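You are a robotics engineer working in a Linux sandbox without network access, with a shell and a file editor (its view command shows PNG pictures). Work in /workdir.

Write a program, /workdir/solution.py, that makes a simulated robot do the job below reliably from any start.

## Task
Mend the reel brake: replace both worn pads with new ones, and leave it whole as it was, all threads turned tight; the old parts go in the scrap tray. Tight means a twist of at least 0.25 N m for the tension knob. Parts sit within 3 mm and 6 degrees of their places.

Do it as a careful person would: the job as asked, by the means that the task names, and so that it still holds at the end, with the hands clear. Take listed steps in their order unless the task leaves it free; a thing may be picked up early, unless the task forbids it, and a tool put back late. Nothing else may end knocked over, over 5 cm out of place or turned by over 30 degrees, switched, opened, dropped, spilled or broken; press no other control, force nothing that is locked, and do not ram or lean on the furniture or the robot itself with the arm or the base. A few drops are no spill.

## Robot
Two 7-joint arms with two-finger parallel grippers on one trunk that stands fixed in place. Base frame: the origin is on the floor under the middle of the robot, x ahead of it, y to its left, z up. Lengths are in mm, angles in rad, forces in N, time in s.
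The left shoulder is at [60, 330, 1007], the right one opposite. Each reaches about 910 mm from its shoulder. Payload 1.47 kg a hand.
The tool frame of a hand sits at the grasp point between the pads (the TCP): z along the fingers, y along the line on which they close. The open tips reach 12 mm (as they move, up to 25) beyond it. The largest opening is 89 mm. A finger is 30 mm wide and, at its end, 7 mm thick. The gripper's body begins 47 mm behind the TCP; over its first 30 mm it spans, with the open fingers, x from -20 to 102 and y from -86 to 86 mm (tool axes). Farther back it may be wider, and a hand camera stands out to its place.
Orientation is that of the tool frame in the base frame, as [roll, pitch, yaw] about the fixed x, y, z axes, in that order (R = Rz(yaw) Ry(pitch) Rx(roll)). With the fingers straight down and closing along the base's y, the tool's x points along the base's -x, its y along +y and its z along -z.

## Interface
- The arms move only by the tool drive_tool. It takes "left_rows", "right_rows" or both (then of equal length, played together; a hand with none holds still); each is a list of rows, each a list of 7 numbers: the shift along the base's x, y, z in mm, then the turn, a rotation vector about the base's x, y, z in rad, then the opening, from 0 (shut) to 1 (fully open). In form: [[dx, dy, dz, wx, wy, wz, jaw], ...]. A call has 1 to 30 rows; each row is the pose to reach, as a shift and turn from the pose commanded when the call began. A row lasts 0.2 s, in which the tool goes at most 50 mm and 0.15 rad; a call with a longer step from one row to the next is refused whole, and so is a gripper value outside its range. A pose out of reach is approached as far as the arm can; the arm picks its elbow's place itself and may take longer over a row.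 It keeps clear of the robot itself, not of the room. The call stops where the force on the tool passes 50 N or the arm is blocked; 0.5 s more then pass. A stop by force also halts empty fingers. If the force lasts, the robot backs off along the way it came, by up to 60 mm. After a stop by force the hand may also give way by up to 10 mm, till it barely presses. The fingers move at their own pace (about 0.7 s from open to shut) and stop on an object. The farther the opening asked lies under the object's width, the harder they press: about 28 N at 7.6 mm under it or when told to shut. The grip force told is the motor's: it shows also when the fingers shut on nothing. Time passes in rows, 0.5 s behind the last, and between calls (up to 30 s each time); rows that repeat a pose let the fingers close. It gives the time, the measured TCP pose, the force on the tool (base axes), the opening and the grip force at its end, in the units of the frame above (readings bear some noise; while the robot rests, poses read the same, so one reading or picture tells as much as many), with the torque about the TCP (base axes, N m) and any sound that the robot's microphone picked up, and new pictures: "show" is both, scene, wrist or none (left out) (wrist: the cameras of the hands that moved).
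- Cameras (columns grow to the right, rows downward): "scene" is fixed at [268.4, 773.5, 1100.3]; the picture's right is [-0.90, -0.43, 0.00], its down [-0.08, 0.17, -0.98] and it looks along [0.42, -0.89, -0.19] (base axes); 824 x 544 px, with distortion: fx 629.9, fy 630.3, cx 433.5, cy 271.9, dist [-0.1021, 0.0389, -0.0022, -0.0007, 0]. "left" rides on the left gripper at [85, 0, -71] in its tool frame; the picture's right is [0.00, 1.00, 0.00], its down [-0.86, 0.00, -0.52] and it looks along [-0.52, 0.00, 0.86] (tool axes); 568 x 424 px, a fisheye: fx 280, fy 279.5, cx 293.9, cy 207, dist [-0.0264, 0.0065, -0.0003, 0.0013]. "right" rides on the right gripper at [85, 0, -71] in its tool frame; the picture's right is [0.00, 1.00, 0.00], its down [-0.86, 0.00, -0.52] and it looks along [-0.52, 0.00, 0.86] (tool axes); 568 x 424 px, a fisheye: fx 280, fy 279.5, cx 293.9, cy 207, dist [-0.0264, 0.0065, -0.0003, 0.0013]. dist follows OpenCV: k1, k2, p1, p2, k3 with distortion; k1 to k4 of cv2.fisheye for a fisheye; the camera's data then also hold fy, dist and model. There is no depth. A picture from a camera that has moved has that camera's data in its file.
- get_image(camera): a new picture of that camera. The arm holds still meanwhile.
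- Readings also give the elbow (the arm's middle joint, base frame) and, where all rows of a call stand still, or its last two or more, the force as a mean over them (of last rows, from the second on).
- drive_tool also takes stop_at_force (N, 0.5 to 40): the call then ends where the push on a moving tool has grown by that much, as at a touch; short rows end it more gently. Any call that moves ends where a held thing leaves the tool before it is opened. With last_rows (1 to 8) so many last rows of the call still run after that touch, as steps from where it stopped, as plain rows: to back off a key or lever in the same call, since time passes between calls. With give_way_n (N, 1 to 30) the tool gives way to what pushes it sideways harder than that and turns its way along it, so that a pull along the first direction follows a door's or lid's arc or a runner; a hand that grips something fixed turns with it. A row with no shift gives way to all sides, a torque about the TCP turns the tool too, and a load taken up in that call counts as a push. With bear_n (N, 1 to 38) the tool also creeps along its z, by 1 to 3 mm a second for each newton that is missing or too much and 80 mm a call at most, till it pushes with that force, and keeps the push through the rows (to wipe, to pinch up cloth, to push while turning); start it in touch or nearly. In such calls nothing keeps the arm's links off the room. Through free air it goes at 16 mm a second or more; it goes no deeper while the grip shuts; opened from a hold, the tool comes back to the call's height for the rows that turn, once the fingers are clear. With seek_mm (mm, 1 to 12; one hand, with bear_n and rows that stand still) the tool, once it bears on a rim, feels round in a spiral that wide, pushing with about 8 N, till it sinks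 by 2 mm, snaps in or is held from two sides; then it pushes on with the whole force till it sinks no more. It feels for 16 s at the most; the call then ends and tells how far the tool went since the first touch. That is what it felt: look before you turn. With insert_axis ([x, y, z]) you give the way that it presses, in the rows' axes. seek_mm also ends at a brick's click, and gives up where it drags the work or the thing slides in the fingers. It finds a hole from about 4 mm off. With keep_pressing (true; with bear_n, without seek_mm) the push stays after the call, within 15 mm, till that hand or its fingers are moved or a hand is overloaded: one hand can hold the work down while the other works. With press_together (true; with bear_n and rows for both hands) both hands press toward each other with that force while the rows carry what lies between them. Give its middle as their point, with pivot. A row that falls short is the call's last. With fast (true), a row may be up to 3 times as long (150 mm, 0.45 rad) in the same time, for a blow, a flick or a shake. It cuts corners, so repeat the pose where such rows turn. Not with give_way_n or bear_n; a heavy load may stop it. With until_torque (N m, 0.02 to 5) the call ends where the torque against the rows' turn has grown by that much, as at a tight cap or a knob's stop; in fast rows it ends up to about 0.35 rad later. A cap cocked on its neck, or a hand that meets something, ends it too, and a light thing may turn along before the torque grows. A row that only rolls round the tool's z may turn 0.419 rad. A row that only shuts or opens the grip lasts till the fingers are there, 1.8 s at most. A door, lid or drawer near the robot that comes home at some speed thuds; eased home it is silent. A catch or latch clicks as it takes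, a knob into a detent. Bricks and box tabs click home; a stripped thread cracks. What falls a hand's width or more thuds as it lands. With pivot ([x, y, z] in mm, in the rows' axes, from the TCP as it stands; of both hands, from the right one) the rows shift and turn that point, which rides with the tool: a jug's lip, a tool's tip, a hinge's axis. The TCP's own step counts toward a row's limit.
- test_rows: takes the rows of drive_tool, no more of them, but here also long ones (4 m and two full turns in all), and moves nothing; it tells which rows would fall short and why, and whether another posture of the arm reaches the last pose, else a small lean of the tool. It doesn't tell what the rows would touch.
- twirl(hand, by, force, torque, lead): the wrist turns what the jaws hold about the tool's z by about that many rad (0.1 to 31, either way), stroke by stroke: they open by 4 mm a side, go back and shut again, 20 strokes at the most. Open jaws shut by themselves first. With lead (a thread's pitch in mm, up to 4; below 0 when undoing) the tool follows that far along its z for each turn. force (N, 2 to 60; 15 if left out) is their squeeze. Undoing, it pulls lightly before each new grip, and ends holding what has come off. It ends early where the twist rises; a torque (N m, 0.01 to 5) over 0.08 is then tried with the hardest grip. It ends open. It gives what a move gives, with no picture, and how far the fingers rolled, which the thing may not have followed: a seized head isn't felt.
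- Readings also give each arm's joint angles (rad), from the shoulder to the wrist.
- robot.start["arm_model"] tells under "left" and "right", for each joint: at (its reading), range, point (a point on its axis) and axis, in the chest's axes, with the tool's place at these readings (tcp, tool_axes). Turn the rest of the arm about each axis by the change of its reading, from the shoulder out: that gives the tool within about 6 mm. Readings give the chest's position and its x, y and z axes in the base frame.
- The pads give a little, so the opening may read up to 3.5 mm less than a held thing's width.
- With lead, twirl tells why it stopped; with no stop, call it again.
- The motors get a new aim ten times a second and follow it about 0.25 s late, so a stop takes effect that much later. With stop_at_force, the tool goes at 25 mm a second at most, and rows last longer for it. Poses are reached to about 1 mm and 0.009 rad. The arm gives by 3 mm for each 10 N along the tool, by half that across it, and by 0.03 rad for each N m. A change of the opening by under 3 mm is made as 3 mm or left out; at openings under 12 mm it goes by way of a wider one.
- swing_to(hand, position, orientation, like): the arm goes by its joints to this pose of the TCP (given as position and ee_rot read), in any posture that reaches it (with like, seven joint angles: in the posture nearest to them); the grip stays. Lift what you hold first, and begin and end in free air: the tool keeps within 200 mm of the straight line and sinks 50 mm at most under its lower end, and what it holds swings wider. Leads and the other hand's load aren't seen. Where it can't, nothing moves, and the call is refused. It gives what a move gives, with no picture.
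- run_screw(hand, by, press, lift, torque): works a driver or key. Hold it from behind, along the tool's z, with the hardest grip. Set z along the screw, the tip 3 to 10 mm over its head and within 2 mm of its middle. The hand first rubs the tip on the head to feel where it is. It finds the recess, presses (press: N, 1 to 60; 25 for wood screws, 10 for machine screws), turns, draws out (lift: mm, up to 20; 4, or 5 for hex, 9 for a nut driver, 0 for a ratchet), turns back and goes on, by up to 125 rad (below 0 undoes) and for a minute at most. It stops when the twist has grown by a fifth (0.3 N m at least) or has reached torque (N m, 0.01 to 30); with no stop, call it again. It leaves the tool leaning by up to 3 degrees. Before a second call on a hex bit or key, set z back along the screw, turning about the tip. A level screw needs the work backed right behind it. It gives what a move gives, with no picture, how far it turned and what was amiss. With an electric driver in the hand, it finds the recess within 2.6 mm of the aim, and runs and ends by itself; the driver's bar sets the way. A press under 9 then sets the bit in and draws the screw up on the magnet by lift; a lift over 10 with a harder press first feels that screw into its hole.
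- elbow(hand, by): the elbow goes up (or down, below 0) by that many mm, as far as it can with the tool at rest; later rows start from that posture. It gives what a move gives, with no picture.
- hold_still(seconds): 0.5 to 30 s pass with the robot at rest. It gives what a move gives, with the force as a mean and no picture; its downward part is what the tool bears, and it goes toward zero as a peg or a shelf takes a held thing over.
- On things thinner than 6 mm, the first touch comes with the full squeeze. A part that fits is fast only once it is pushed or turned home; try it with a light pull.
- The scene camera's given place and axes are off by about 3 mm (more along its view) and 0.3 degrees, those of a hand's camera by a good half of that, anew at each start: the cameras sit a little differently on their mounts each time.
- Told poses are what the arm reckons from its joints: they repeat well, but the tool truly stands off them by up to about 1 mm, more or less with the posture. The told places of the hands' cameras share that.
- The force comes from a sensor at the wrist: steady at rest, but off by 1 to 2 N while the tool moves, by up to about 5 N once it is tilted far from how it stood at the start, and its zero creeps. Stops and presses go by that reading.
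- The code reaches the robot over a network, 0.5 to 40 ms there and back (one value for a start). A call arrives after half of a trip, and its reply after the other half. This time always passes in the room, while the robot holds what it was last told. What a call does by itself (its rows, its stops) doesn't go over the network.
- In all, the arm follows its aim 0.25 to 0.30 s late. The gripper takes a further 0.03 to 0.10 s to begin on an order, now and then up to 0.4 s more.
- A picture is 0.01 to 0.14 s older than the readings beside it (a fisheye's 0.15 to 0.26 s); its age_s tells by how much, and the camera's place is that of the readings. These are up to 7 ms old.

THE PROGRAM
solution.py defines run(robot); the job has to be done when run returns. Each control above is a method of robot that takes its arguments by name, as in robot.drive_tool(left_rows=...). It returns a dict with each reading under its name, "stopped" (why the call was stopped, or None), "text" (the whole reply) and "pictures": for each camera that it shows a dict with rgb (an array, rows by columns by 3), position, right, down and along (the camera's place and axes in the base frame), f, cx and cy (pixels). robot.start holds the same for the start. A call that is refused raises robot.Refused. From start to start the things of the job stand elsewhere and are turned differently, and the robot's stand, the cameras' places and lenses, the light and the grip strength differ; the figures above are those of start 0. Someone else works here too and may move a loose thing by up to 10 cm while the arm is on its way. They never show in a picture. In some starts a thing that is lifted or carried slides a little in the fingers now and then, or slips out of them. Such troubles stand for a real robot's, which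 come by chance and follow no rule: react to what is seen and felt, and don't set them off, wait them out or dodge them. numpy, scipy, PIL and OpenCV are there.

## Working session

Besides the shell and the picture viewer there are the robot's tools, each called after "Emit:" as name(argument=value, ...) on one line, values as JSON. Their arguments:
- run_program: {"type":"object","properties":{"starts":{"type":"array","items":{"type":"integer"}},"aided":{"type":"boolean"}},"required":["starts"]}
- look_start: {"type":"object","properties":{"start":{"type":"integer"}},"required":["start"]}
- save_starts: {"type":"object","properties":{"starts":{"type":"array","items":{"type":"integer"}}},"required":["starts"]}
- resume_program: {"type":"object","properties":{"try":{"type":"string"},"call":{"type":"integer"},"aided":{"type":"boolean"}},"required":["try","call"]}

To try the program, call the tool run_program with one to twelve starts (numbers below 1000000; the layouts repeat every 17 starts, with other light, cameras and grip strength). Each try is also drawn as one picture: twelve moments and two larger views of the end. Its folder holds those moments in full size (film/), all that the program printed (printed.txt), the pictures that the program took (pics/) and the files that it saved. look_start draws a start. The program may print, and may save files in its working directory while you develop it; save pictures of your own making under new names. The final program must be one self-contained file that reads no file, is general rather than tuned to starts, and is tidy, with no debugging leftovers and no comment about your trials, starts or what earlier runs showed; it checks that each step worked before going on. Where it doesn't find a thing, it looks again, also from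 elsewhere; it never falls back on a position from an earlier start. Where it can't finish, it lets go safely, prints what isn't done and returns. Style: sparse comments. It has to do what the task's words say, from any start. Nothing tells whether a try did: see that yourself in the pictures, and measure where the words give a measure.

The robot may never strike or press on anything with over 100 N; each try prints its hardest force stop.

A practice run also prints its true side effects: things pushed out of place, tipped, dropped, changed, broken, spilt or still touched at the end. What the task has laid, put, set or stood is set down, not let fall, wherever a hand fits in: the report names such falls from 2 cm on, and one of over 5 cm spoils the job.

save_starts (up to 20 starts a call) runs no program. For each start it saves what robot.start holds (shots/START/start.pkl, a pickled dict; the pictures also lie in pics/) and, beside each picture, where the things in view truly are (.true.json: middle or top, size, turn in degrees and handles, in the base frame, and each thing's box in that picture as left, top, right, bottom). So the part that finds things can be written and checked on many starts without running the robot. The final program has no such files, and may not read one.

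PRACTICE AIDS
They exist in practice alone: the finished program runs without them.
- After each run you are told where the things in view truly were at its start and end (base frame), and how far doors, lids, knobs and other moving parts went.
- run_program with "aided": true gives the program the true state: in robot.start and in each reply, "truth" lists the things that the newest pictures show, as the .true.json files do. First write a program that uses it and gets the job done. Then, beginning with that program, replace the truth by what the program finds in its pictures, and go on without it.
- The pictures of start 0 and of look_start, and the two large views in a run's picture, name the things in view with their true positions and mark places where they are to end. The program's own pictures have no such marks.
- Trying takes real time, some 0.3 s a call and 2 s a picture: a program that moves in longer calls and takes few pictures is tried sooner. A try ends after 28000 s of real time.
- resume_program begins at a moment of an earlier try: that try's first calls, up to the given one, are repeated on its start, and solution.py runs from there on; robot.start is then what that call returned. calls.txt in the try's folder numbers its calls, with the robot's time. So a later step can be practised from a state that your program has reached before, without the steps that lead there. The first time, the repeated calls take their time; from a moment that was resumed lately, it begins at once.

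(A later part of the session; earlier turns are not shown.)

```bash
cd /workdir && ls && ls dev runs && cat dev/aid1.py
```

```text
dev
pics
runs
shots
solution.py
start0
dev:
aid1.py
base.py
e1.py
e2.py
e3.py
e4.py
e5.py
kin.py
lm.py
mont.py

runs:
002_start5
003_start5
004_start5
005_start5
006_start5
007_start5
008_start5
009_start5
010_start5
011_start0
011_start10
011_start13
011_start2
011_start4
011_start8
import numpy as np, cv2, pickle, json, time
from scipy.spatial.transform import Rotation as Rot
np.set_printoptions(precision=2, suppress=True, linewidth=170)
TILT = 0.63
LOG = []

def tool_rot(yaw, tilt):
    return Rot.from_euler('ZY', [yaw, -tilt]) * Rot.from_matrix(np.diag([-1., 1, -1]))

def tip(opening):
    return np.sqrt(54.7 ** 2 - (opening / 2 - 9.4) ** 2) - 30

def tcp_for(xy, corner_z, width, yaw, tilt, ahead=2.0):
    t = tip(width)
    if tilt == 0:
        return np.array([xy[0], xy[1], corner_z + t])
    fwd = np.array([np.cos(yaw), np.sin(yaw)])
    off = t * np.sin(tilt) - 15 * np.cos(tilt) + ahead
    return np.array([*(np.array(xy[:2]) - off * fwd), corner_z + t * np.cos(tilt) + 15 * np.sin(tilt) + 0.4])

class Arm:
    def __init__(s, robot, side):
        s.robot, s.side, s.jaw = robot, side, 1.0
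        s.sign = 1 if side == 'left' else -1
        s.shoulder = np.array([60., 330 * s.sign])
        s.read(robot.start)
        s.cp, s.cR, s.yaw, s.tilt = s.p.copy(), s.R, -2 * np.pi * s.sign, 0.0
    def read(s, r):
        s.r = r
        s.p = np.array(r[s.side + '_position'], float)
        s.R = Rot.from_euler('xyz', r[s.side + '_ee_rot'])
        s.f = np.array(r[s.side + '_force'], float)
        s.m = np.array(r[s.side + '_moment'], float)
        s.q = np.array(r[s.side + '_joint angles'], float)
        s.opening = r[s.side + '_opening']
        return r
    def az(s, p):
        return np.arctan2(p[1] - s.shoulder[1], p[0] - s.shoulder[0])
    def outer(s, p, deg=50):
        return s.az(p) - s.sign * np.radians(deg)
    def play(s, poses, **k):
        rows = []
        for p, yaw, tilt in poses:
            if tilt == 0 and s.tilt == 0 and abs(yaw - s.yaw) > 2.5:
                w = np.array([0, 0, yaw - s.yaw])
            else:
                w = (tool_rot(yaw, tilt) * s.cR.inv()).as_rotvec()
            rows.append([float(v) for v in (*(p - s.cp), *w, s.jaw)])
        r = s.read(s.robot.drive_tool(**{s.side + '_rows': rows}, **k))
        if r['stopped'] and 'as much as was asked' not in r['stopped']: print('!!! STOP', r['time'], r['stopped'])
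        if 'heard' in r['text'] or 'sound' in r['text']: print('!!! SOUND', r['time'], [l for l in r['text'].split('\n') if 'heard' in l or 'sound' in l])
        if r['stopped']:
            line = np.array([np.r_[s.cp, s.yaw, s.tilt]] + [np.r_[p, y, t] for p, y, t in poses])
            u = np.linspace(0, len(line) - 1, 40 * len(line))
            fine = np.array([np.interp(u, np.arange(len(line)), c) for c in line.T]).T
            ang = (Rot.from_euler('ZY', fine[:, 3:] * [1, -1]) * Rot.from_matrix(np.diag([-1., 1, -1])) * s.R.inv()).magnitude()
            b = fine[np.argmin(np.linalg.norm(fine[:, :3] - s.p, axis=1) ** 2 + (60 * ang) ** 2)]
            s.yaw, s.tilt = b[3:]
            s.cp, s.cR = (b[:3], tool_rot(*b[3:])) if "row's line" in r['stopped'] else (s.p.copy(), s.R)
        else:
            s.cp, s.yaw, s.tilt = poses[-1]
            s.cR = tool_rot(s.yaw, s.tilt)
        if 'bear_n' in k:
            s.cp = np.array([*s.cp[:2], s.p[2]])
        return r
    def go(s, p=None, yaw=None, tilt=None, jaw=None, step=45., turn=0.14, hold=0, **k):
        p = s.cp.copy() if p is None else np.array(p, float)
        yaw = s.yaw if yaw is None else yaw
        tilt = s.tilt if tilt is None else tilt
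        if jaw is not None: s.jaw = min(1.0, jaw / 89)
        a, b = np.r_[s.cp, s.yaw, s.tilt], np.r_[p, yaw, tilt]
        n = int(max(1, np.ceil(np.linalg.norm(p - s.cp) / step), np.ceil(np.hypot(*(b - a)[3:]) / turn)))
        pts = [a + (b - a) * (i + 1) / n for i in range(n)] + [b] * hold
        chunk = 30 if turn > 0.15 else 17 if abs(yaw - s.yaw) > 2.4 else 30
        for i in range(0, len(pts), chunk):
            r = s.play([(v[:3], v[3], v[4]) for v in pts[i:i + chunk]], **k)
            if r['stopped']: break
        return r
    def settle(s):
        e = s.p - s.cp
        if np.linalg.norm(e) > 0.9 or (s.R * s.cR.inv()).magnitude() > 0.012:
            print('   settle', e, (s.R * s.cR.inv()).as_rotvec() * 1000)
            goal = s.cp.copy(); s.cp, s.cR = s.p.copy(), s.R
            s.go(goal)
    def up(s, dz, **k):
        return s.go(s.cp + [0, 0, dz], **k)
    def say(s, tag=''):
        print('%-22s' % tag, s.side[0], 't', s.r['time'], 'p', s.p, 'e', s.p - s.cp, 'f', s.f, 'm', s.m, 'o', s.opening, 'q', s.q, (s.r['stopped'] or '')[:90])
    def look(s, tag):
        r = s.robot.get_image(camera=s.side)
        pic = r['pictures'][s.side]
        LOG.append(dict(tag=tag, side=s.side, pic=pic, truth=r.get('truth'), p=s.p, R=s.R.as_matrix(), opening=s.opening, t=s.r['time'], q=s.q))
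        for t in r.get('truth', []):
            key = t['name']
            if 'centre' in t and key in ('pad rest', 'scrap tray'):
                if key in SEEN and np.linalg.norm(np.array(t['centre']) - SEEN[key]) > 3: print('!!! MOVED', key, SEEN[key], t)
                SEEN[key] = np.array(t['centre'])
        return r.get('truth', [])
SEEN = {}

def near(things, name, p):
    c = [t for t in things if t['name'] == name]
    if not c: return None
    return min(c, key=lambda t: np.linalg.norm(np.array(t.get('centre', t.get('top')))[:len(p)] - p))

DIM = {'spring collar': (38, 9), 'coil spring': (28, 32), 'pressure plate': (50, 10), 'worn pad': (56, 6), 'brake pad': (56, 6), 'brake disc': (50, 14), 'tension knob': (44, 22)}
SEAT = {'spring collar': 866, 'coil spring': 834, 'pressure plate': 824, 'brake disc': 804}

def job(robot):
    L, R = Arm(robot, 'left'), Arm(robot, 'right')
    T0 = robot.start['truth']
    c = np.array(near(T0, 'tension knob', [600, 0])['centre'][:2])
    def home(a):
        a.go([*a.cp[:2], max(a.cp[2], 985)])
        p = np.array([c[0] - 110, c[1] + a.sign * 330, 1010])
        a.go(p, a.outer(p), TILT * 0.6)
    for a in (L, R):
        p = np.array([400, 300 * a.sign, 1100])
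        a.go(yaw=a.outer(p, 60), turn=0.4); a.say('wound')
        a.go(p); a.say('survey'); a.look('survey')
        home(a); a.say('home'); a.look('home')
    K = min((L, R), key=lambda a: np.linalg.norm(c - a.shoulder))
    for a in ([R, L] if K is L else [L, R]):
        for deg, back, z in ((25, 20, 960), (50, 60, 930), (75, 20, 960)):
            yaw = a.outer(c, deg)
            a.go([*(c - back * np.array([np.cos(yaw), np.sin(yaw)])), z], yaw, TILT, hold=1); a.say('calib'); a.look('calib')
        if a is not K: home(a)
    def held(a, name, tag):
        t = near(a.look(tag), name, a.p)
        print('   held', tag, name, None if t is None else (a.R.inv().apply(np.array(t['centre']) - a.p), t['centre'], t['tilt']), a.opening)
        return t
    def put(a, name, xy, corner, tilt, yaw):
        w = DIM[name][0]
        q = tcp_for(xy, corner, w, yaw, tilt)
        a.go([*q[:2], a.cp[2]], yaw, tilt)
        a.go(q + [0, 0, 60], hold=1); held(a, name, 'over spot')
        a.go(q + [0, 0, 12])
        a.go(q - [0, 0, 6], stop_at_force=3); a.say('put ' + name)
        a.go(jaw=w + 10)
        a.up(85, hold=1); t = near(a.look('after put'), name, xy); print('   lies', t and (t['centre'], t['tilt']), xy)
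    # knob
    mid = K.outer(c, 180)
    flat = np.radians(30) + np.round((mid - np.radians(120) - np.radians(30)) / (np.pi / 3)) * np.pi / 3
    K.go([*c, 935], K.outer(c, 60), 0, hold=1); K.say('over knob'); K.look('over knob')
    K.go(yaw=mid, turn=0.4, hold=1); K.look('over knob')
    K.go(yaw=flat, turn=0.4, jaw=66, hold=1); K.look('over knob'); K.settle()
    K.go([*c, 900], stop_at_force=8); K.say('at knob')
    S = 4 * np.pi / 3
    for i in range(14):
        K.go(jaw=0); K.say('grip')
        if i == 0:
            K.look('knob gripped')
            for j in range(3):
                K.go(yaw=K.yaw + 0.05); K.say('break')
        K.go(K.cp + [0, 0, 1.17], flat + S, turn=0.4); K.say('turned')
        if i >= 7:
            z, f = K.cp[2], K.f[2]
            K.up(7, stop_at_force=6); K.say('pull')
            if not K.r['stopped']: break
            K.go([*K.cp[:2], z])
        K.go(jaw=66)
        K.go(yaw=flat, turn=0.4)
    K.look('knob free')
    K.go([*c, 935], stop_at_force=8); held(K, 'tension knob', 'knob lifted')
    spots = {}
    base = np.array([c[0], max(c[1] + 330, 400)])
    spots['tension knob'] = np.array([c[0] - 170, c[1] + 20]) if K is R else base + [-170, -10]
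    spots['spring collar'] = base + [120, 30]
    spots['coil spring'] = base + [45, -5]
    spots['pressure plate'] = base + [-20, 75]
    spots['brake disc'] = base + [-110, 70]
    for k in ('spring collar', 'coil spring', 'pressure plate', 'brake disc'): spots[k][0] = spots[k][0] - 0.5 * (c[0] - 600)
    kyaw = K.outer(spots['tension knob'], 60)
    K.go(yaw=K.outer(c, 60), turn=0.4)
    put(K, 'tension knob', spots['tension knob'], 742, 0, kyaw)
    home(K)
    def take(a, name, bottom, corner):
        w = DIM[name][0]; yaw = a.outer(c)
        p = tcp_for(c, corner, w, yaw, TILT)
        a.go([*a.cp[:2], max(a.cp[2], 950)])
        a.go([*p[:2], 950], yaw, TILT, jaw=w + 18, hold=1); a.settle(); a.look('over stack')
        a.go(p + [0, 0, 12]); a.go(p, stop_at_force=8); a.say('at ' + name)
        a.go(jaw=0); a.say('grip'); held(a, name, 'gripped')
        a.up(906 - min(bottom, corner), stop_at_force=12); a.say('lifted'); held(a, name, 'lifted')
    for name, bottom, corner in (('spring collar', 866, 867), ('coil spring', 834, 836), ('pressure plate', 824, 825.5), ('worn pad', 818, 816), ('brake disc', 804, 805.5), ('worn pad', 798, 796)):
        if name == 'worn pad':
            home(L)
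            take(R, name, bottom, corner)
            t = near(T0 + R.look('tray'), 'scrap tray', [0, 0]); tc = np.array(t.get('centre', t.get('top'))[:2])
            ty = np.radians(t['yaw'] + 90)
            xy = tc + (30 if bottom > 800 else -30) * np.array([np.cos(ty), np.sin(ty)])
            put(R, name, xy, 745, 0.4, R.outer(xy))
            home(R)
        else:
            take(L, name, bottom, corner)
            put(L, name, spots[name], 740 + corner - bottom, TILT, L.outer(spots[name]))
    def fetch(a, name, xy, corner, tilt, yaw):
        w = DIM[name][0]
        a.go([*a.cp[:2], max(a.cp[2], 950)])
        for attempt in range(3):
            q = tcp_for(xy, corner, w, yaw, tilt)
            if attempt == 0: a.go([*q[:2], 950], yaw, tilt, jaw=w + 18)
            a.go(q + [0, 0, 85], hold=1); a.settle()
            t = near(a.look('before pick'), name, xy)
            if t is None:
                a.up(120); t = near(a.look('search'), name, xy)
            d = np.linalg.norm(t['centre'][:2] - xy); xy = np.array(t['centre'][:2])
            if d < 5: break
            print('!!! MOVED', name, d, t)
        if tilt == 0:
            want = np.radians(t['yaw']); yaw = want + np.round((yaw - want) / (np.pi / 3)) * np.pi / 3
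        q = tcp_for(xy, corner, w, yaw, tilt)
        a.go(q + [0, 0, 12], yaw); a.go(q, stop_at_force=4); a.say('at ' + name)
        held(a, name, 'around')
        a.go(jaw=0); a.say('grip'); held(a, name, 'gripped')
        a.up(60, hold=1); held(a, name, 'raised')
    def fit(a, name, seat, drop):
        w = DIM[name][0]; yaw = a.outer(c)
        p = tcp_for(c, 906 + max(drop, 0), w, yaw, TILT)
        a.go([*a.cp[:2], p[2]])
        a.go(p, yaw, TILT, hold=1); t = held(a, name, 'over spindle')
        for k in range(3):
            if t is None or a.opening < 10: raise RuntimeError('lost ' + name)
            if np.linalg.norm(t['centre'][:2] - c) > 0.5: a.go(a.cp + [*(c - t['centre'][:2]), 0])
            a.go([*a.cp[:2], tcp_for(c, seat + drop - 4, w, yaw, TILT)[2]], stop_at_force=5); a.say('seated ' + name); t = held(a, name, 'seated')
            if t is None or t['foot_top_z'][0] < seat + 4: break
            print('!!! CAUGHT'); a.up(3)
        a.go(jaw=w + 18)
        a.go([*a.cp[:2], 950], hold=1); t = near(a.look('after fit'), name, [*c, seat]); print('   sits', t and (t['centre'], t['tilt']))
    pads = sorted([np.array(t['centre'][:2]) for t in T0 if t['name'] == 'brake pad'], key=lambda p: p[0])
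    for name, seat in (('brake pad', 798), ('brake disc', 804), ('brake pad', 818), ('pressure plate', 824), ('coil spring', 834), ('spring collar', 866)):
        if name == 'brake pad':
            xy = pads.pop(0)
            fetch(L, name, xy, 750, TILT, L.outer(xy)); fit(L, name, seat, -2)
        else:
            fetch(L, name, spots[name], 741.5, TILT, L.outer(spots[name])); fit(L, name, seat, 1.5)
    if K is not L: home(L)
    fetch(K, 'tension knob', spots['tension knob'], 742, 0, kyaw)
    K.go([*K.cp[:2], 932])
    start = K.yaw + np.round((mid + np.radians(120) - K.yaw) / (np.pi / 3)) * np.pi / 3
    K.go([*c, 932]); K.go(yaw=start, turn=0.4, hold=1); K.settle(); held(K, 'tension knob', 'over spindle')
    K.go([*c, 903], stop_at_force=4); K.say('knob on'); held(K, 'tension knob', 'knob on')
    for i in range(14):
        K.go(yaw=start - S, turn=0.3, bear_n=4, until_torque=0.45); K.say('screwed')
        if K.r['stopped']: break
        z = K.p[2]
        K.go(jaw=66); K.go(yaw=start, turn=0.4); K.cp[2] = K.p[2]; K.go([*K.cp[:2], z]); K.go(jaw=0); K.say('grip')
    print(K.r['text'][-600:])
    held(K, 'tension knob', 'tight')
    for i in range(4):
        K.go(yaw=K.yaw - 0.02); K.say('more')
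    K.go(jaw=66); K.up(30); home(K); K.look('end')

def run(robot):
    try:
        job(robot)
    except Exception as e:
        import traceback; print('!!! FAILED', traceback.format_exc()[-400:])
        for c in ('left', 'right', 'scene'):
            print(robot.get_image(camera=c)['truth'])
    finally:
        pickle.dump(LOG, open('log.pkl', 'wb'))
```

```bash
cd /workdir && cat dev/kin.py dev/lm.py dev/mont.py
```

```text
import numpy as np, pickle, sys
from scipy.spatial.transform import Rotation as Rot
from scipy.optimize import least_squares
sys.path.insert(0,'/workdir/dev')
from base import tool_rot
class Model:
    def __init__(s, start, side):
        m = start['arm_model'][side]
        s.at = np.array(m['at']); s.lo, s.hi = np.array(m['range']).T
        C = np.array(start['chest axes']).T; o = np.array(start['chest position'])
        s.pt = np.array(m['point']) @ C.T + o
        s.ax = np.array(m['axis']) @ C.T; s.ax /= np.linalg.norm(s.ax, axis=1)[:, None]
        s.tcp = C @ m['tcp'] + o; s.R0 = Rot.from_matrix(C @ np.array(m['tool_axes']).T).as_matrix()
    def fk(s, q):
        R, t = np.eye(3), np.zeros(3); P = []; A = []
        Rs = Rot.from_rotvec(s.ax * (q - s.at)[:, None]).as_matrix()
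        for i in range(7):
            P.append(R @ s.pt[i] + t); A.append(R @ s.ax[i])
            t = t + R @ (s.pt[i] - Rs[i] @ s.pt[i]); R = R @ Rs[i]
        return R @ s.tcp + t, R @ s.R0, np.array(P), np.array(A)
    def ik(s, p, R, q0, wel=0.02):
        def res(q):
            t, Rq, P, A = s.fk(q)
            n = P[4] - P[0]; side = np.cross(n, [0, 0, 1]); side /= np.linalg.norm(side)
            return np.r_[t - p, 300 * Rot.from_matrix(Rq @ R.as_matrix().T).as_rotvec(), wel * (P[3] - P[0]) @ side, 0.05 * (q - q0)]
        r = least_squares(res, np.clip(q0, s.lo + .06, s.hi - .06), bounds=(s.lo + .05, s.hi - .05))
        return r.x, np.linalg.norm(r.fun[:6])
if __name__ == '__main__':
    st = pickle.load(open('/workdir/shots/5/start.pkl', 'rb'))
    M = Model(st, 'left')
    print(M.fk(np.array([1.735, 1.213, -1.538, 1.995, 1.473, 0.721, 2.8]))[0])
    for T in (0, 0.63):
      for D, z in ((310, 770), (400, 770), (480, 770), (560, 770), (530, 930), (620, 830), (620, 930), (700, 930), (740, 930)):
        print('tilt', T, 'D', D, 'z', z)
        for rel in (20, 40, 60, 90):
            az = -0.4
            p = np.array([60 + D * np.cos(az), 330 + D * np.sin(az), z])
            q, e = M.ik(p, tool_rot(az + np.radians(rel), T), np.array([.4, 0, 0, 1.9, 0, 1.5, -2.4]))
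            print('   rel', rel, np.round(q, 2), round(e, 1), 'elbow', M.fk(q)[2][3].round(), 'wrist', M.fk(q)[2][4].round())
import sys, pickle, numpy as np
from PIL import Image, ImageDraw
# usage: lm.py run tags|indices [cols] [scale] [crop]
L=pickle.load(open(f'/workdir/runs/{sys.argv[1]}/log.pkl','rb'))
sel=sys.argv[2].split(',')
idx=[i for i,e in enumerate(L) if e['tag'] in sel or str(i) in sel]
cols=int(sys.argv[3]) if len(sys.argv)>3 else 4
sc=float(sys.argv[4]) if len(sys.argv)>4 else 0.75
ims=[]
for i in idx:
    im=Image.fromarray(np.asarray(L[i]['pic']['rgb'],np.uint8))
    if len(sys.argv)>5: im=im.crop(tuple(map(int,sys.argv[5].split(','))))
    im=im.resize((int(im.width*sc),int(im.height*sc)),Image.LANCZOS)
    ImageDraw.Draw(im).text((3,3),f"{i} {L[i]['side']} {L[i]['tag']}",fill=(255,255,0)); ims.append(im)
w,h=ims[0].size; cols=min(cols,len(ims))
M=Image.new('RGB',(w*cols,h*((len(ims)+cols-1)//cols)))
for k,im in enumerate(ims): M.paste(im,((k%cols)*w,(k//cols)*h))
M.save('/workdir/pics/z.png'); print(len(L),idx)
import sys
from PIL import Image, ImageDraw
def mont(files, out='/workdir/pics/z.png', cols=3, scale=1.0, crop=None):
    ims=[Image.open(f).convert('RGB') for f in files]
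    if crop: ims=[i.crop(crop) for i in ims]
    ims=[i.resize((int(i.width*scale),int(i.height*scale)),Image.LANCZOS) for i in ims]
    w=max(i.width for i in ims); h=max(i.height for i in ims)
    cols=min(cols,len(ims))
    M=Image.new('RGB',(w*cols,h*((len(ims)+cols-1)//cols)))
    for k,i in enumerate(ims):
        ImageDraw.Draw(i).text((3,3),'/'.join(files[k].split('/')[-3:]),fill=(255,255,0))
        M.paste(i,((k%cols)*w,(k//cols)*h))
    M.save(out)
if __name__=='__main__':
    a=sys.argv[1:]; k={}
    while a[0].startswith('-'):
        o=a.pop(0); v=a.pop(0)
        if o=='-c': k['cols']=int(v)
        if o=='-s': k['scale']=float(v)
        if o=='-o': k['out']=v
        if o=='-r': k['crop']=tuple(map(int,v.split(',')))
    mont(a,**k)
```

```bash
cd /workdir && for s in 8 4 10; do echo "=== $s"; grep -n '!!!' runs/011_start$s/printed.txt | cut -c1-260; done; ls runs/011_start8; grep -n -A12 FAILED runs/011_start4/printed.txt | cut -c1-400
```

```text
=== 8
6:!!! STOP 14.9 stopped in row 3 (right hand): the arm was blocked; the commanded pose is now the measured one
81:!!! STOP 230.5 stopped in row 3 (left hand): the held thing left the tool; the commanded pose is now the measured one
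84:!!! STOP 231.5 stopped in row 3 (left hand): the force on the tool passed its limit at 56 N (the readings are from after the stop); the commanded pose is now the measured one
85:!!! STOP 232.4 stopped in row 3 (left hand): the force on the tool passed its limit at 51 N (the readings are from after the stop); the commanded pose is now the measured one
87:!!! STOP 233.6 stopped in row 3 (left hand): the held thing left the tool; the commanded pose is now the measured one
108:!!! MOVED brake disc 561.3243269269558 {'name': 'brake disc', 'centre': [394.0, -78.0, 757.0], 'size': [50.0, 50.0, 14.0], 'yaw': -101.0, 'tilt': 0, 'foot_top_z': [750.0, 764.0]}
112:!!! MOVED scrap tray [419. -94. 755.] {'name': 'scrap tray', 'centre': [422.0, -93.0, 755.0], 'size': [120.0, 170.0, 30.0], 'yaw': -124.0, 'tilt': 0, 'foot_top_z': [740.0, 770.0]}
118:!!! CAUGHT
119:!!! STOP 322.2 stopped in row 4 (left hand): the force on the tool passed its limit at 60 N (the readings are from after the stop); the commanded pose is now the measured one
120:!!! FAILED  49, in play
=== 4
139:!!! FAILED job
=== 10
50:!!! STOP 147.8 stopped in row 10 (left hand): the held thing left the tool; the commanded pose is now the measured one
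51:!!! SOUND 147.8 ['heard: thud']
139:!!! FAILED job
calls.txt
film
film.png
log.pkl
pics
printed.txt
solution.py
139:!!! FAILED job
140-    fetch(L, name, spots[name], 741.5, TILT, L.outer(spots[name])); fit(L, name, seat, 1.5)
141-                                                                    ~~~^^^^^^^^^^^^^^^^^^^^
142-  File "solution.py", line 223, in fit
143-    if t is None or a.opening < 10: raise RuntimeError('lost ' + name)
144-                                    ^^^^^^^^^^^^^^^^^^^^^^^^^^^^^^^^^^
145-RuntimeError: lost coil spring
146-
147-[{'name': 'brake pad', 'centre': [530.0, 30.0, 801.0], 'size': [56.0, 56.0, 6.0], 'yaw': -111.0, 'tilt': 0, 'foot_top_z': [798.0, 804.0]}, {'name': 'brake disc', 'centre': [530.0, 30.0, 811.0], 'size': [50.0, 50.0, 14.0], 'yaw': -92.0, 'tilt': 0, 'foot_top_z': [804.0, 818.0]}, {'name': 'brake pad', 'centre': [531.0, 30.0, 821.0], 'size': [56.0, 56.0, 6.0], 'yaw': -113.0, 'tilt': 0, 'foot_top_z
148-[{'name': 'brake pad', 'centre': [530.0, 30.0, 801.0], 'size': [56.0, 56.0, 6.0], 'yaw': -111.0, 'tilt': 0, 'foot_top_z': [798.0, 804.0]}, {'name': 'brake disc', 'centre': [530.0, 30.0, 811.0], 'size': [50.0, 50.0, 14.0], 'yaw': -92.0, 'tilt': 0, 'foot_top_z': [804.0, 818.0]}, {'name': 'brake pad', 'centre': [531.0, 30.0, 821.0], 'size': [56.0, 56.0, 6.0], 'yaw': -113.0, 'tilt': 0, 'foot_top_z
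149-[{'name': 'brake pad', 'centre': [530.0, 30.0, 801.0], 'size': [56.0, 56.0, 6.0], 'yaw': -111.0, 'tilt': 0, 'foot_top_z': [798.0, 804.0]}, {'name': 'brake disc', 'centre': [530.0, 30.0, 811.0], 'size': [50.0, 50.0, 14.0], 'yaw': -92.0, 'tilt': 0, 'foot_top_z': [804.0, 818.0]}, {'name': 'brake pad', 'centre': [531.0, 30.0, 821.0], 'size': [56.0, 56.0, 6.0], 'yaw': -113.0, 'tilt': 0, 'foot_top_z
```

```bash
cd /workdir && sed -n 1,10p runs/011_start8/printed.txt | cut -c1-260; echo ...; sed -n 74,90p runs/011_start8/printed.txt | cut -c1-260; echo; echo == 4;  sed -n 126,138p runs/011_start4/printed.txt | cut -c1-260; grep -n spring runs/011_start4/printed.txt | cut -c1-230 | head -30; echo == 10; sed -n 38,58p runs/011_start10/printed.txt | cut -c1-260
```

```text
wound                  l t 3.2 p [ 340.5  312.9 1149.9] e [ 0.2 -0.5 -0.1] f [-0.2 -0.3  0. ] m [ 0.04 -0.03  0.  ] o 88.8 q [-0.26 -0.62  0.19  2.05  0.11  1.71  1.93] 
survey                 l t 4.1 p [ 400.7  299.6 1100.2] e [ 0.7 -0.4  0.2] f [-0.1  0.   0.4] m [ 0.   -0.03  0.  ] o 88.8 q [-0.26 -0.47  0.26  2.09  0.12  1.52  1.97] 
home                   l t 6.6 p [ 420.   410.3 1009.4] e [ 0.   0.3 -0.6] f [ 0.2 -0.4 -0.1] m [0.05 0.04 0.01] o 88.8 q [-0.39 -0.53 -0.    2.49  0.38  1.02  1.92] 
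wound                  r t 9.8 p [ 527.1  -76.8 1114.8] e [0.1 0.  0.4] f [0.2 0.  0.1] m [ 0.    0.03 -0.01] o 88.8 q [ 0.48  0.21  0.02  1.35 -0.01  1.57  2.51] 
survey                 r t 12.3 p [ 400.2 -299.7 1100.4] e [0.2 0.3 0.4] f [-0.2  0.2  0.1] m [-0.03 -0.04  0.  ] o 88.8 q [ 0.29 -0.46 -0.15  2.09 -0.07  1.5   2.17] 
!!! STOP 14.9 stopped in row 3 (right hand): the arm was blocked; the commanded pose is now the measured one
home                   r t 14.9 p [ 408.9 -277.6 1058.6] e [0. 0. 0.] f [-0.1 -0.3  0. ] m [ 0.04 -0.01  0.01] o 88.8 q [ 0.33 -0.51 -0.22  2.27  0.04  1.29  2.15] stopped in row 3 (right hand): the arm was blocked; the commanded pose is now the measured
calib                  r t 17.5 p [521.8  61.9 959.2] e [-0.1   0.19 -0.8 ] f [-0.1 -1.7 -0.6] m [ 0.25 -0.05  0.06] o 88.8 q [0.6  0.17 0.07 2.06 0.7  0.43 2.08] 
calib                  r t 19.1 p [531.6  20.2 929.2] e [ 0.45  0.19 -0.8 ] f [-0.1 -1.9 -0.9] m [ 0.31 -0.02 -0.01] o 88.8 q [0.41 0.27 0.07 1.94 0.79 0.8  1.5 ] 
calib                  r t 20.7 p [539.   62.4 959.8] e [ 0.2   0.36 -0.2 ] f [-0.1 -2.1 -1.1] m [ 0.35  0.04 -0.06] o 88.8 q [0.43 0.49 0.06 1.5  0.65 1.2  1.34] 
...
   held lifted worn pad (array([10.36, -0.13, 19.3 ]), [530.0, 81.0, 911.0], 0) 56.0
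   held over spot worn pad (array([10.36, -0.66, 19.17]), [444.0, -111.0, 809.0], 13) 56.0
put worn pad           r t 214.6 p [ 443.5 -109.2  770. ] e [ 0.    0.17 -0.  ] f [-0.1 -1.3  0. ] m [0.18 0.   0.  ] o 56.0 q [0.36 0.23 0.13 2.46 0.99 0.34 1.31] stopped in row 1 (right hand): the force on the tool changed by as much as was asked; the 
   lies ([443.0, -112.0, 747.0], 0) [ 442.87 -112.78]
at brake disc          l t 224.6 p [529.5  83.2 832.7] e [ 0.14  0.17 -0.16] f [ 1.5 -0.2  0. ] m [ 0.03  0.18 -0.12] o 68.0 q [ 0.58  0.29 -0.23  2.21  1.19  0.62  1.16] 
grip                   l t 226.3 p [529.3  83.1 832.7] e [-0.06  0.07 -0.16] f [ 1.5 -0.4  0.1] m [ 0.05  0.17 -0.1 ] o 48.8 q [ 0.58  0.29 -0.23  2.21  1.19  0.62  1.16] 
   held gripped brake disc (array([10.22, -0.12, 19.41]), [530.0, 80.0, 811.0], 0) 48.8
!!! STOP 230.5 stopped in row 3 (left hand): the held thing left the tool; the commanded pose is now the measured one
lifted                 l t 230.5 p [528.7  82.6 915.4] e [0. 0. 0.] f [ 1.5 -1.1 -0.1] m [ 0.09  0.23 -0.1 ] o 11.2 q [ 0.6   0.1  -0.27  2.2   0.94  0.7   1.42] stopped in row 3 (left hand): the held thing left the tool; the commanded pose is now the 
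   held lifted brake disc (array([60.02,  0.38, 85.44]), [530.0, 81.0, 811.0], 0) 11.2
!!! STOP 231.5 stopped in row 3 (left hand): the force on the tool passed its limit at 56 N (the readings are from after the stop); the commanded pose is now the measured one
!!! STOP 232.4 stopped in row 3 (left hand): the force on the tool passed its limit at 51 N (the readings are from after the stop); the commanded pose is now the measured one
   held over spot brake disc (array([55.14, -1.91, 91.19]), [530.0, 81.0, 811.0], 0) 10.9
!!! STOP 233.6 stopped in row 3 (left hand): the held thing left the tool; the commanded pose is now the measured one
put brake disc         l t 247.0 p [454.9 469.2 768.7] e [0.29 0.09 0.7 ] f [ 1.7 -0.5  0.2] m [ 0.09  0.22 -0.13] o 0.0 q [-0.02  0.46 -0.61  2.2   0.97  1.11  0.49] stopped in row 8 (left hand): the force on the tool changed by as much as was asked; the c
   lies ([530.0, 81.0, 811.0], 0) [455. 480.]
   settle [ 0.55 -0.69 -1.2 ] [-1.91 -4.56 -1.68]

== 4
   held gripped pressure plate (array([11.94, -0.08, 21.75]), [545.0, 475.0, 745.0], 0) 49.2
   held raised pressure plate (array([12.1 , -0.32, 21.87]), [545.0, 475.0, 805.0], 0) 49.2
   held over spindle pressure plate (array([12.52, -0.07, 21.69]), [530.0, 30.0, 911.0], 0) 49.2
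seated pressure plate  l t 352.9 p [529.9  33.  853.7] e [ 0.3  -0.07 -0.22] f [1.2 0.3 0.2] m [ 0.01  0.17 -0.1 ] o 49.2 q [0.39 0.3  0.06 2.13 1.02 0.6  1.31] stopped in row 2 (left hand): the force on the tool changed by as much as was asked; the c
   held seated pressure plate (array([12.18, -0.31, 21.69]), [530.0, 30.0, 829.0], 0) 49.2
   sits ([530.0, 30.0, 829.0], 0)
   settle [-0.06 -0.06 -1.64] [4.17 0.2  3.55]
at coil spring         l t 364.2 p [607.6 397.9 771.4] e [ 0.74 -0.06  0.86] f [ 1.   0.1 -0.1] m [-0.03  0.13 -0.06] o 45.6 q [-0.06  0.49 -0.19  2.09  1.33  0.62  1.02] 
   held around coil spring (array([-47.31,  -9.56,  53.78]), [652.0, 343.0, 756.0], 0) 45.6
grip                   l t 365.4 p [607.6 397.8 771.6] e [ 0.74 -0.16  1.06] f [ 1.   0.2 -0.1] m [-0.03  0.13 -0.07] o 0.0 q [-0.06  0.49 -0.19  2.09  1.33  0.62  1.02] 
   held gripped coil spring (array([-47.14,  -9.49,  53.9 ]), [652.0, 343.0, 756.0], 0) 0.0
   held raised coil spring (array([-12.28,  -9.09, 102.24]), [652.0, 343.0, 756.0], 0) 0.0
   held over spindle coil spring (array([340.64, 161.49, -24.82]), [652.0, 343.0, 756.0], 0) 0.0
45:at spring collar       l t 141.8 p [529.7  34.3 895.3] e [ 0.21  0.4  -0.21] f [ 1.1 -0.1  0.8] m [ 0.06  0.13 -0.09] o 57.2 q [ 0.44  0.21 -0.02  2.12  0.94  0.68  1.41] 
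47:   held gripped spring collar (array([11.23,  0.06, 22.77]), [530.0, 30.0, 870.0], 0) 37.6
49:   held lifted spring collar (array([11.13,  0.46, 21.86]), [530.0, 30.0, 911.0], 0) 37.6
50:   held over spot spring collar (array([10.88, -0.01, 22.14]), [685.0, 430.0, 805.0], 0) 37.6
51:put spring collar      l t 151.9 p [682.  432.6 769. ] e [-0.03  0.03  0.02] f [0.5 0.5 0.1] m [-0.05  0.04 -0.04] o 37.6 q [-0.03  0.7  -0.29  1.78  1.28  0.71  1.17] stopped in row 1 (left hand): the force on the tool changed
53:at coil spring         l t 160.3 p [529.   34.3 864.6] e [-0.44  0.02 -0.44] f [1.2 0.1 0.5] m [ 0.02  0.15 -0.1 ] o 47.6 q [ 0.45  0.27 -0.01  2.13  1.01  0.63  1.32] 
55:   held gripped coil spring (array([ 5.27, -0.56, 14.47]), [529.0, 30.0, 850.0], 0) 28.1
57:   held lifted coil spring (array([ 4.91,  0.14, 14.99]), [530.0, 30.0, 922.0], 0) 28.1
58:   held over spot coil spring (array([ 5.36, -0.43, 14.78]), [610.0, 395.0, 816.0], 0) 27.6
59:put coil spring        l t 171.4 p [607.1 398.5 770.8] e [0.24 0.54 0.06] f [0.4 0.7 0.7] m [-0.06  0.11 -0.07] o 27.6 q [ 0.03  0.5  -0.29  2.09  1.38  0.65  1.  ] stopped in row 1 (left hand): the force on the tool changed by
133:at coil spring         l t 364.2 p [607.6 397.9 771.4] e [ 0.74 -0.06  0.86] f [ 1.   0.1 -0.1] m [-0.03  0.13 -0.06] o 45.6 q [-0.06  0.49 -0.19  2.09  1.33  0.62  1.02] 
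134:   held around coil spring (array([-47.31,  -9.56,  53.78]), [652.0, 343.0, 756.0], 0) 45.6
136:   held gripped coil spring (array([-47.14,  -9.49,  53.9 ]), [652.0, 343.0, 756.0], 0) 0.0
137:   held raised coil spring (array([-12.28,  -9.09, 102.24]), [652.0, 343.0, 756.0], 0) 0.0
138:   held over spindle coil spring (array([340.64, 161.49, -24.82]), [652.0, 343.0, 756.0], 0) 0.0
145:RuntimeError: lost coil spring
147:[{'name': 'brake pad', 'centre': [530.0, 30.0, 801.0], 'size': [56.0, 56.0, 6.0], 'yaw': -111.0, 'tilt': 0, 'foot_top_z': [798.0, 804.0]}, {'name': 'brake disc', 'centre': [530.0, 30.0, 811.0], 'size': [50.0, 50.0, 14.0], 'yaw
148:[{'name': 'brake pad', 'centre': [530.0, 30.0, 801.0], 'size': [56.0, 56.0, 6.0], 'yaw': -111.0, 'tilt': 0, 'foot_top_z': [798.0, 804.0]}, {'name': 'brake disc', 'centre': [530.0, 30.0, 811.0], 'size': [50.0, 50.0, 14.0], 'yaw
149:[{'name': 'brake pad', 'centre': [530.0, 30.0, 801.0], 'size': [56.0, 56.0, 6.0], 'yaw': -111.0, 'tilt': 0, 'foot_top_z': [798.0, 804.0]}, {'name': 'brake disc', 'centre': [530.0, 30.0, 811.0], 'size': [50.0, 50.0, 14.0], 'yaw
== 10
grip                   l t 119.0 p [630.3  30.  910.7] e [0.3  0.   0.17] f [0.1 0.1 0.4] m [ 0.   -0.02  0.01] o 44.5 q [ 0.02  0.79  0.74  1.25 -0.53  1.29 -1.87] 
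turned                 l t 121.9 p [629.9  30.1 911.2] e [-0.1  0.1 -0.5] f [ 0.2 -0.3  0. ] m [-0.03 -0.07  0.01] o 44.5 q [ 0.48  0.66  0.01  1.28 -0.01  1.21  2.06] 
pull                   l t 122.8 p [629.8  30.  919.1] e [-0.2  0.   0.4] f [ 0.2  0.2 -0.1] m [-0.04  0.03  0.  ] o 44.5 q [ 0.47  0.65  0.01  1.27 -0.01  1.22  2.06] 
   held knob lifted tension knob (array([ 0.1 ,  0.19, 15.2 ]), [630.0, 30.0, 920.0], 0) 44.5
   held over spot tension knob (array([-0.09, -0.58, 14.1 ]), [460.0, 390.0, 811.0], 0) 44.5
put tension knob       l t 132.4 p [460.7 390.1 765.4] e [0.7  0.1  0.02] f [-0.1  0.  -0.1] m [ 0.01 -0.03  0.01] o 44.5 q [ 0.13  0.2  -0.27  2.49  0.11  0.46  2.02] stopped in row 1 (left hand): the force on the tool changed by as much as was asked; the c
   lies ([460.0, 390.0, 751.0], 0) [460. 390.]
at spring collar       l t 141.9 p [629.6  34.5 895.5] e [ 0.43  0.66 -0.01] f [-1.2 -0.7  0.6] m [ 0.13 -0.15  0.14] o 57.2 q [ 0.41  0.47 -0.07  1.76  0.89  0.75  1.52] 
grip                   l t 142.9 p [629.4  34.2 895.3] e [ 0.23  0.36 -0.21] f [-1.8 -0.8  0.7] m [ 0.15 -0.15  0.14] o 36.9 q [ 0.41  0.47 -0.07  1.76  0.89  0.75  1.52] 
   held gripped spring collar (array([11.55, -0.27, 22.9 ]), [630.0, 30.0, 870.0], 0) 36.9
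lifted                 l t 145.1 p [629.9  33.7 935.5] e [ 0.73 -0.14 -0.01] f [-1.3 -1.   0.3] m [ 0.16 -0.16  0.14] o 36.9 q [ 0.42  0.41 -0.09  1.74  0.83  0.81  1.59] 
   held lifted spring collar (array([11.39,  0.33, 22.03]), [631.0, 30.0, 911.0], 0) 36.9
!!! STOP 147.8 stopped in row 10 (left hand): the held thing left the tool; the commanded pose is now the measured one
!!! SOUND 147.8 ['heard: thud']
   held over spot spring collar (array([ 20.09, -60.54,  90.54]), [718.0, 363.0, 744.0], 0) 0.0
put spring collar      l t 151.8 p [732.9 432.2 768.7] e [ 0.84 -0.41 -0.05] f [-1.2 -0.3  0.4] m [ 0.05 -0.13  0.1 ] o 0.0 q [-0.11  0.83 -0.19  1.55  1.13  0.72  1.31] stopped in row 1 (left hand): the force on the tool changed by as much as was asked; the c
   lies ([718.0, 363.0, 744.0], 0) [735. 430.]
at coil spring         l t 160.6 p [629.1  34.  865. ] e [ 0.02 -0.22 -0.04] f [-1.1 -1.1  1.1] m [ 0.21 -0.12  0.13] o 44.7 q [0.34 0.51 0.02 1.78 0.89 0.68 1.48] 
grip                   l t 161.5 p [628.9  33.9 865. ] e [-0.18 -0.32 -0.04] f [-1.2 -0.8  0.7] m [ 0.14 -0.13  0.13] o 27.6 q [0.35 0.51 0.02 1.78 0.89 0.68 1.48] 
   held gripped coil spring (array([ 5.54,  0.24, 14.51]), [630.0, 30.0, 850.0], 0) 27.6
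lifted                 l t 165.1 p [629.1  34.5 937. ] e [ 0.02  0.28 -0.04] f [-1.1 -1.1  0.1] m [ 0.17 -0.14  0.13] o 27.6 q [ 0.36  0.4  -0.02  1.75  0.79  0.8   1.62] 
```

```bash
cd /workdir && grep -n spring runs/011_start10/printed.txt | cut -c1-200 | head -40; sed -n 139,146p runs/011_start10/printed.txt | cut -c1-200; python3 - <<'E'
import pickle
for s in (10,4):
    L=pickle.load(open(f'runs/011_start{s}/log.pkl','rb'))
    print('==',s)
    last=None
    for i,e in enumerate(L):
        for t in e['truth'] or []:
            if t['name']=='coil spring':
                c=tuple(t['centre'])
                if last is None or max(abs(a-b) for a,b in zip(c,last))>2: print(i,e['tag'],e['t'],c,t['tilt'])
                last=c
        if e['tag'] in('before pick','search'): print('   ',i,e['tag'],e['t'],[t['name'] for t in e['truth'] if 'spring' in t['name']])
E
```

```text
45:at spring collar       l t 141.9 p [629.6  34.5 895.5] e [ 0.43  0.66 -0.01] f [-1.2 -0.7  0.6] m [ 0.13 -0.15  0.14] o 57.2 q [ 0.41  0.47 -0.07  1.76  0.89  0.75  1.52] 
47:   held gripped spring collar (array([11.55, -0.27, 22.9 ]), [630.0, 30.0, 870.0], 0) 36.9
49:   held lifted spring collar (array([11.39,  0.33, 22.03]), [631.0, 30.0, 911.0], 0) 36.9
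52:   held over spot spring collar (array([ 20.09, -60.54,  90.54]), [718.0, 363.0, 744.0], 0) 0.0
53:put spring collar      l t 151.8 p [732.9 432.2 768.7] e [ 0.84 -0.41 -0.05] f [-1.2 -0.3  0.4] m [ 0.05 -0.13  0.1 ] o 0.0 q [-0.11  0.83 -0.19  1.55  1.13  0.72  1.31] stopped in row 1 (left hand
55:at coil spring         l t 160.6 p [629.1  34.  865. ] e [ 0.02 -0.22 -0.04] f [-1.1 -1.1  1.1] m [ 0.21 -0.12  0.13] o 44.7 q [0.34 0.51 0.02 1.78 0.89 0.68 1.48] 
57:   held gripped coil spring (array([ 5.54,  0.24, 14.51]), [630.0, 30.0, 850.0], 0) 27.6
59:   held lifted coil spring (array([ 5.13, -0.08, 14.82]), [630.0, 30.0, 922.0], 0) 27.6
60:   held over spot coil spring (array([ 5.1 , -0.32, 14.73]), [660.0, 394.0, 816.0], 0) 27.6
61:put coil spring        l t 171.3 p [657.3 397.4 770.9] e [ 0.42 -0.59 -0.06] f [-1.3 -0.2  0.8] m [ 0.05 -0.1   0.09] o 27.6 q [-0.05  0.61 -0.19  1.9   1.27  0.65  1.12] stopped in row 1 (left han
133:at coil spring         l t 356.4 p [658.4 396.5 770.2] e [ 0.52 -0.49 -0.34] f [-1.6 -0.7  0.6] m [ 0.11 -0.17  0.15] o 46.0 q [-0.18  0.6  -0.04  1.91  1.19  0.58  1.15] 
134:   held around coil spring (array([ 49.77,  59.65, -16.28]), [664.0, 474.0, 754.0], 90) 46.0
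136:   held gripped coil spring (array([ 49.03,  59.35, -15.86]), [664.0, 474.0, 754.0], 90) 0.0
137:   held raised coil spring (array([84.45, 59.93, 32.89]), [664.0, 474.0, 754.0], 90) 0.0
138:   held over spindle coil spring (array([ 449.86,  125.66, -102.59]), [664.0, 474.0, 754.0], 90) 0.0
145:RuntimeError: lost coil spring
147:[{'name': 'brake pad', 'centre': [630.0, 29.0, 801.0], 'size': [56.0, 56.0, 6.0], 'yaw': -94.0, 'tilt': 0, 'foot_top_z': [798.0, 804.0]}, {'name': 'brake disc', 'centre': [630.0, 30.0, 811.0], 'si
148:[{'name': 'brake pad', 'centre': [630.0, 29.0, 801.0], 'size': [56.0, 56.0, 6.0], 'yaw': -94.0, 'tilt': 0, 'foot_top_z': [798.0, 804.0]}, {'name': 'brake disc', 'centre': [630.0, 30.0, 811.0], 'si
149:[{'name': 'brake pad', 'centre': [630.0, 29.0, 801.0], 'size': [56.0, 56.0, 6.0], 'yaw': -94.0, 'tilt': 0, 'foot_top_z': [798.0, 804.0]}, {'name': 'brake disc', 'centre': [630.0, 30.0, 811.0], 'si
!!! FAILED job
    fetch(L, name, spots[name], 741.5, TILT, L.outer(spots[name])); fit(L, name, seat, 1.5)
                                                                    ~~~^^^^^^^^^^^^^^^^^^^^
  File "solution.py", line 223, in fit
    if t is None or a.opening < 10: raise RuntimeError('lost ' + name)
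                                    ^^^^^^^^^^^^^^^^^^^^^^^^^^^^^^^^^^
RuntimeError: lost coil spring

== 10
0 survey 4.7 (630.0, 30.0, 850.0) 0
25 lifted 165.1 (630.0, 30.0, 922.0) 0
26 over spot 168.9 (660.0, 394.0, 816.0) 0
27 after put 173.4 (661.0, 394.0, 756.0) 0
    50 before pick 272.3 ['coil spring', 'spring collar']
    57 before pick 293.6 ['coil spring', 'spring collar']
    64 before pick 313.3 ['coil spring', 'spring collar']
    71 before pick 333.5 ['coil spring', 'spring collar']
    78 before pick 354.3 ['coil spring', 'spring collar']
79 around 356.4 (664.0, 474.0, 754.0) 90
== 4
0 survey 4.6 (530.0, 30.0, 850.0) 0
25 lifted 164.9 (530.0, 30.0, 922.0) 0
26 over spot 168.9 (610.0, 395.0, 816.0) 0
27 after put 173.5 (610.0, 395.0, 756.0) 0
    50 before pick 275.6 ['coil spring', 'spring collar']
    57 before pick 298.3 ['coil spring', 'spring collar']
    64 before pick 319.5 ['coil spring', 'spring collar']
    71 before pick 338.6 ['coil spring', 'spring collar']
    78 before pick 361.4 ['coil spring', 'spring collar']
79 around 364.2 (652.0, 343.0, 756.0) 0
```

```bash
cd /workdir && python3 dev/lm.py 011_start10 "0,1,2,3,4,5,6,7,8,9,10,11,12,78,79,22" 4 0.7
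```

```text
83 [0, 1, 2, 3, 4, 5, 6, 7, 8, 9, 10, 11, 12, 22, 78, 79]
```

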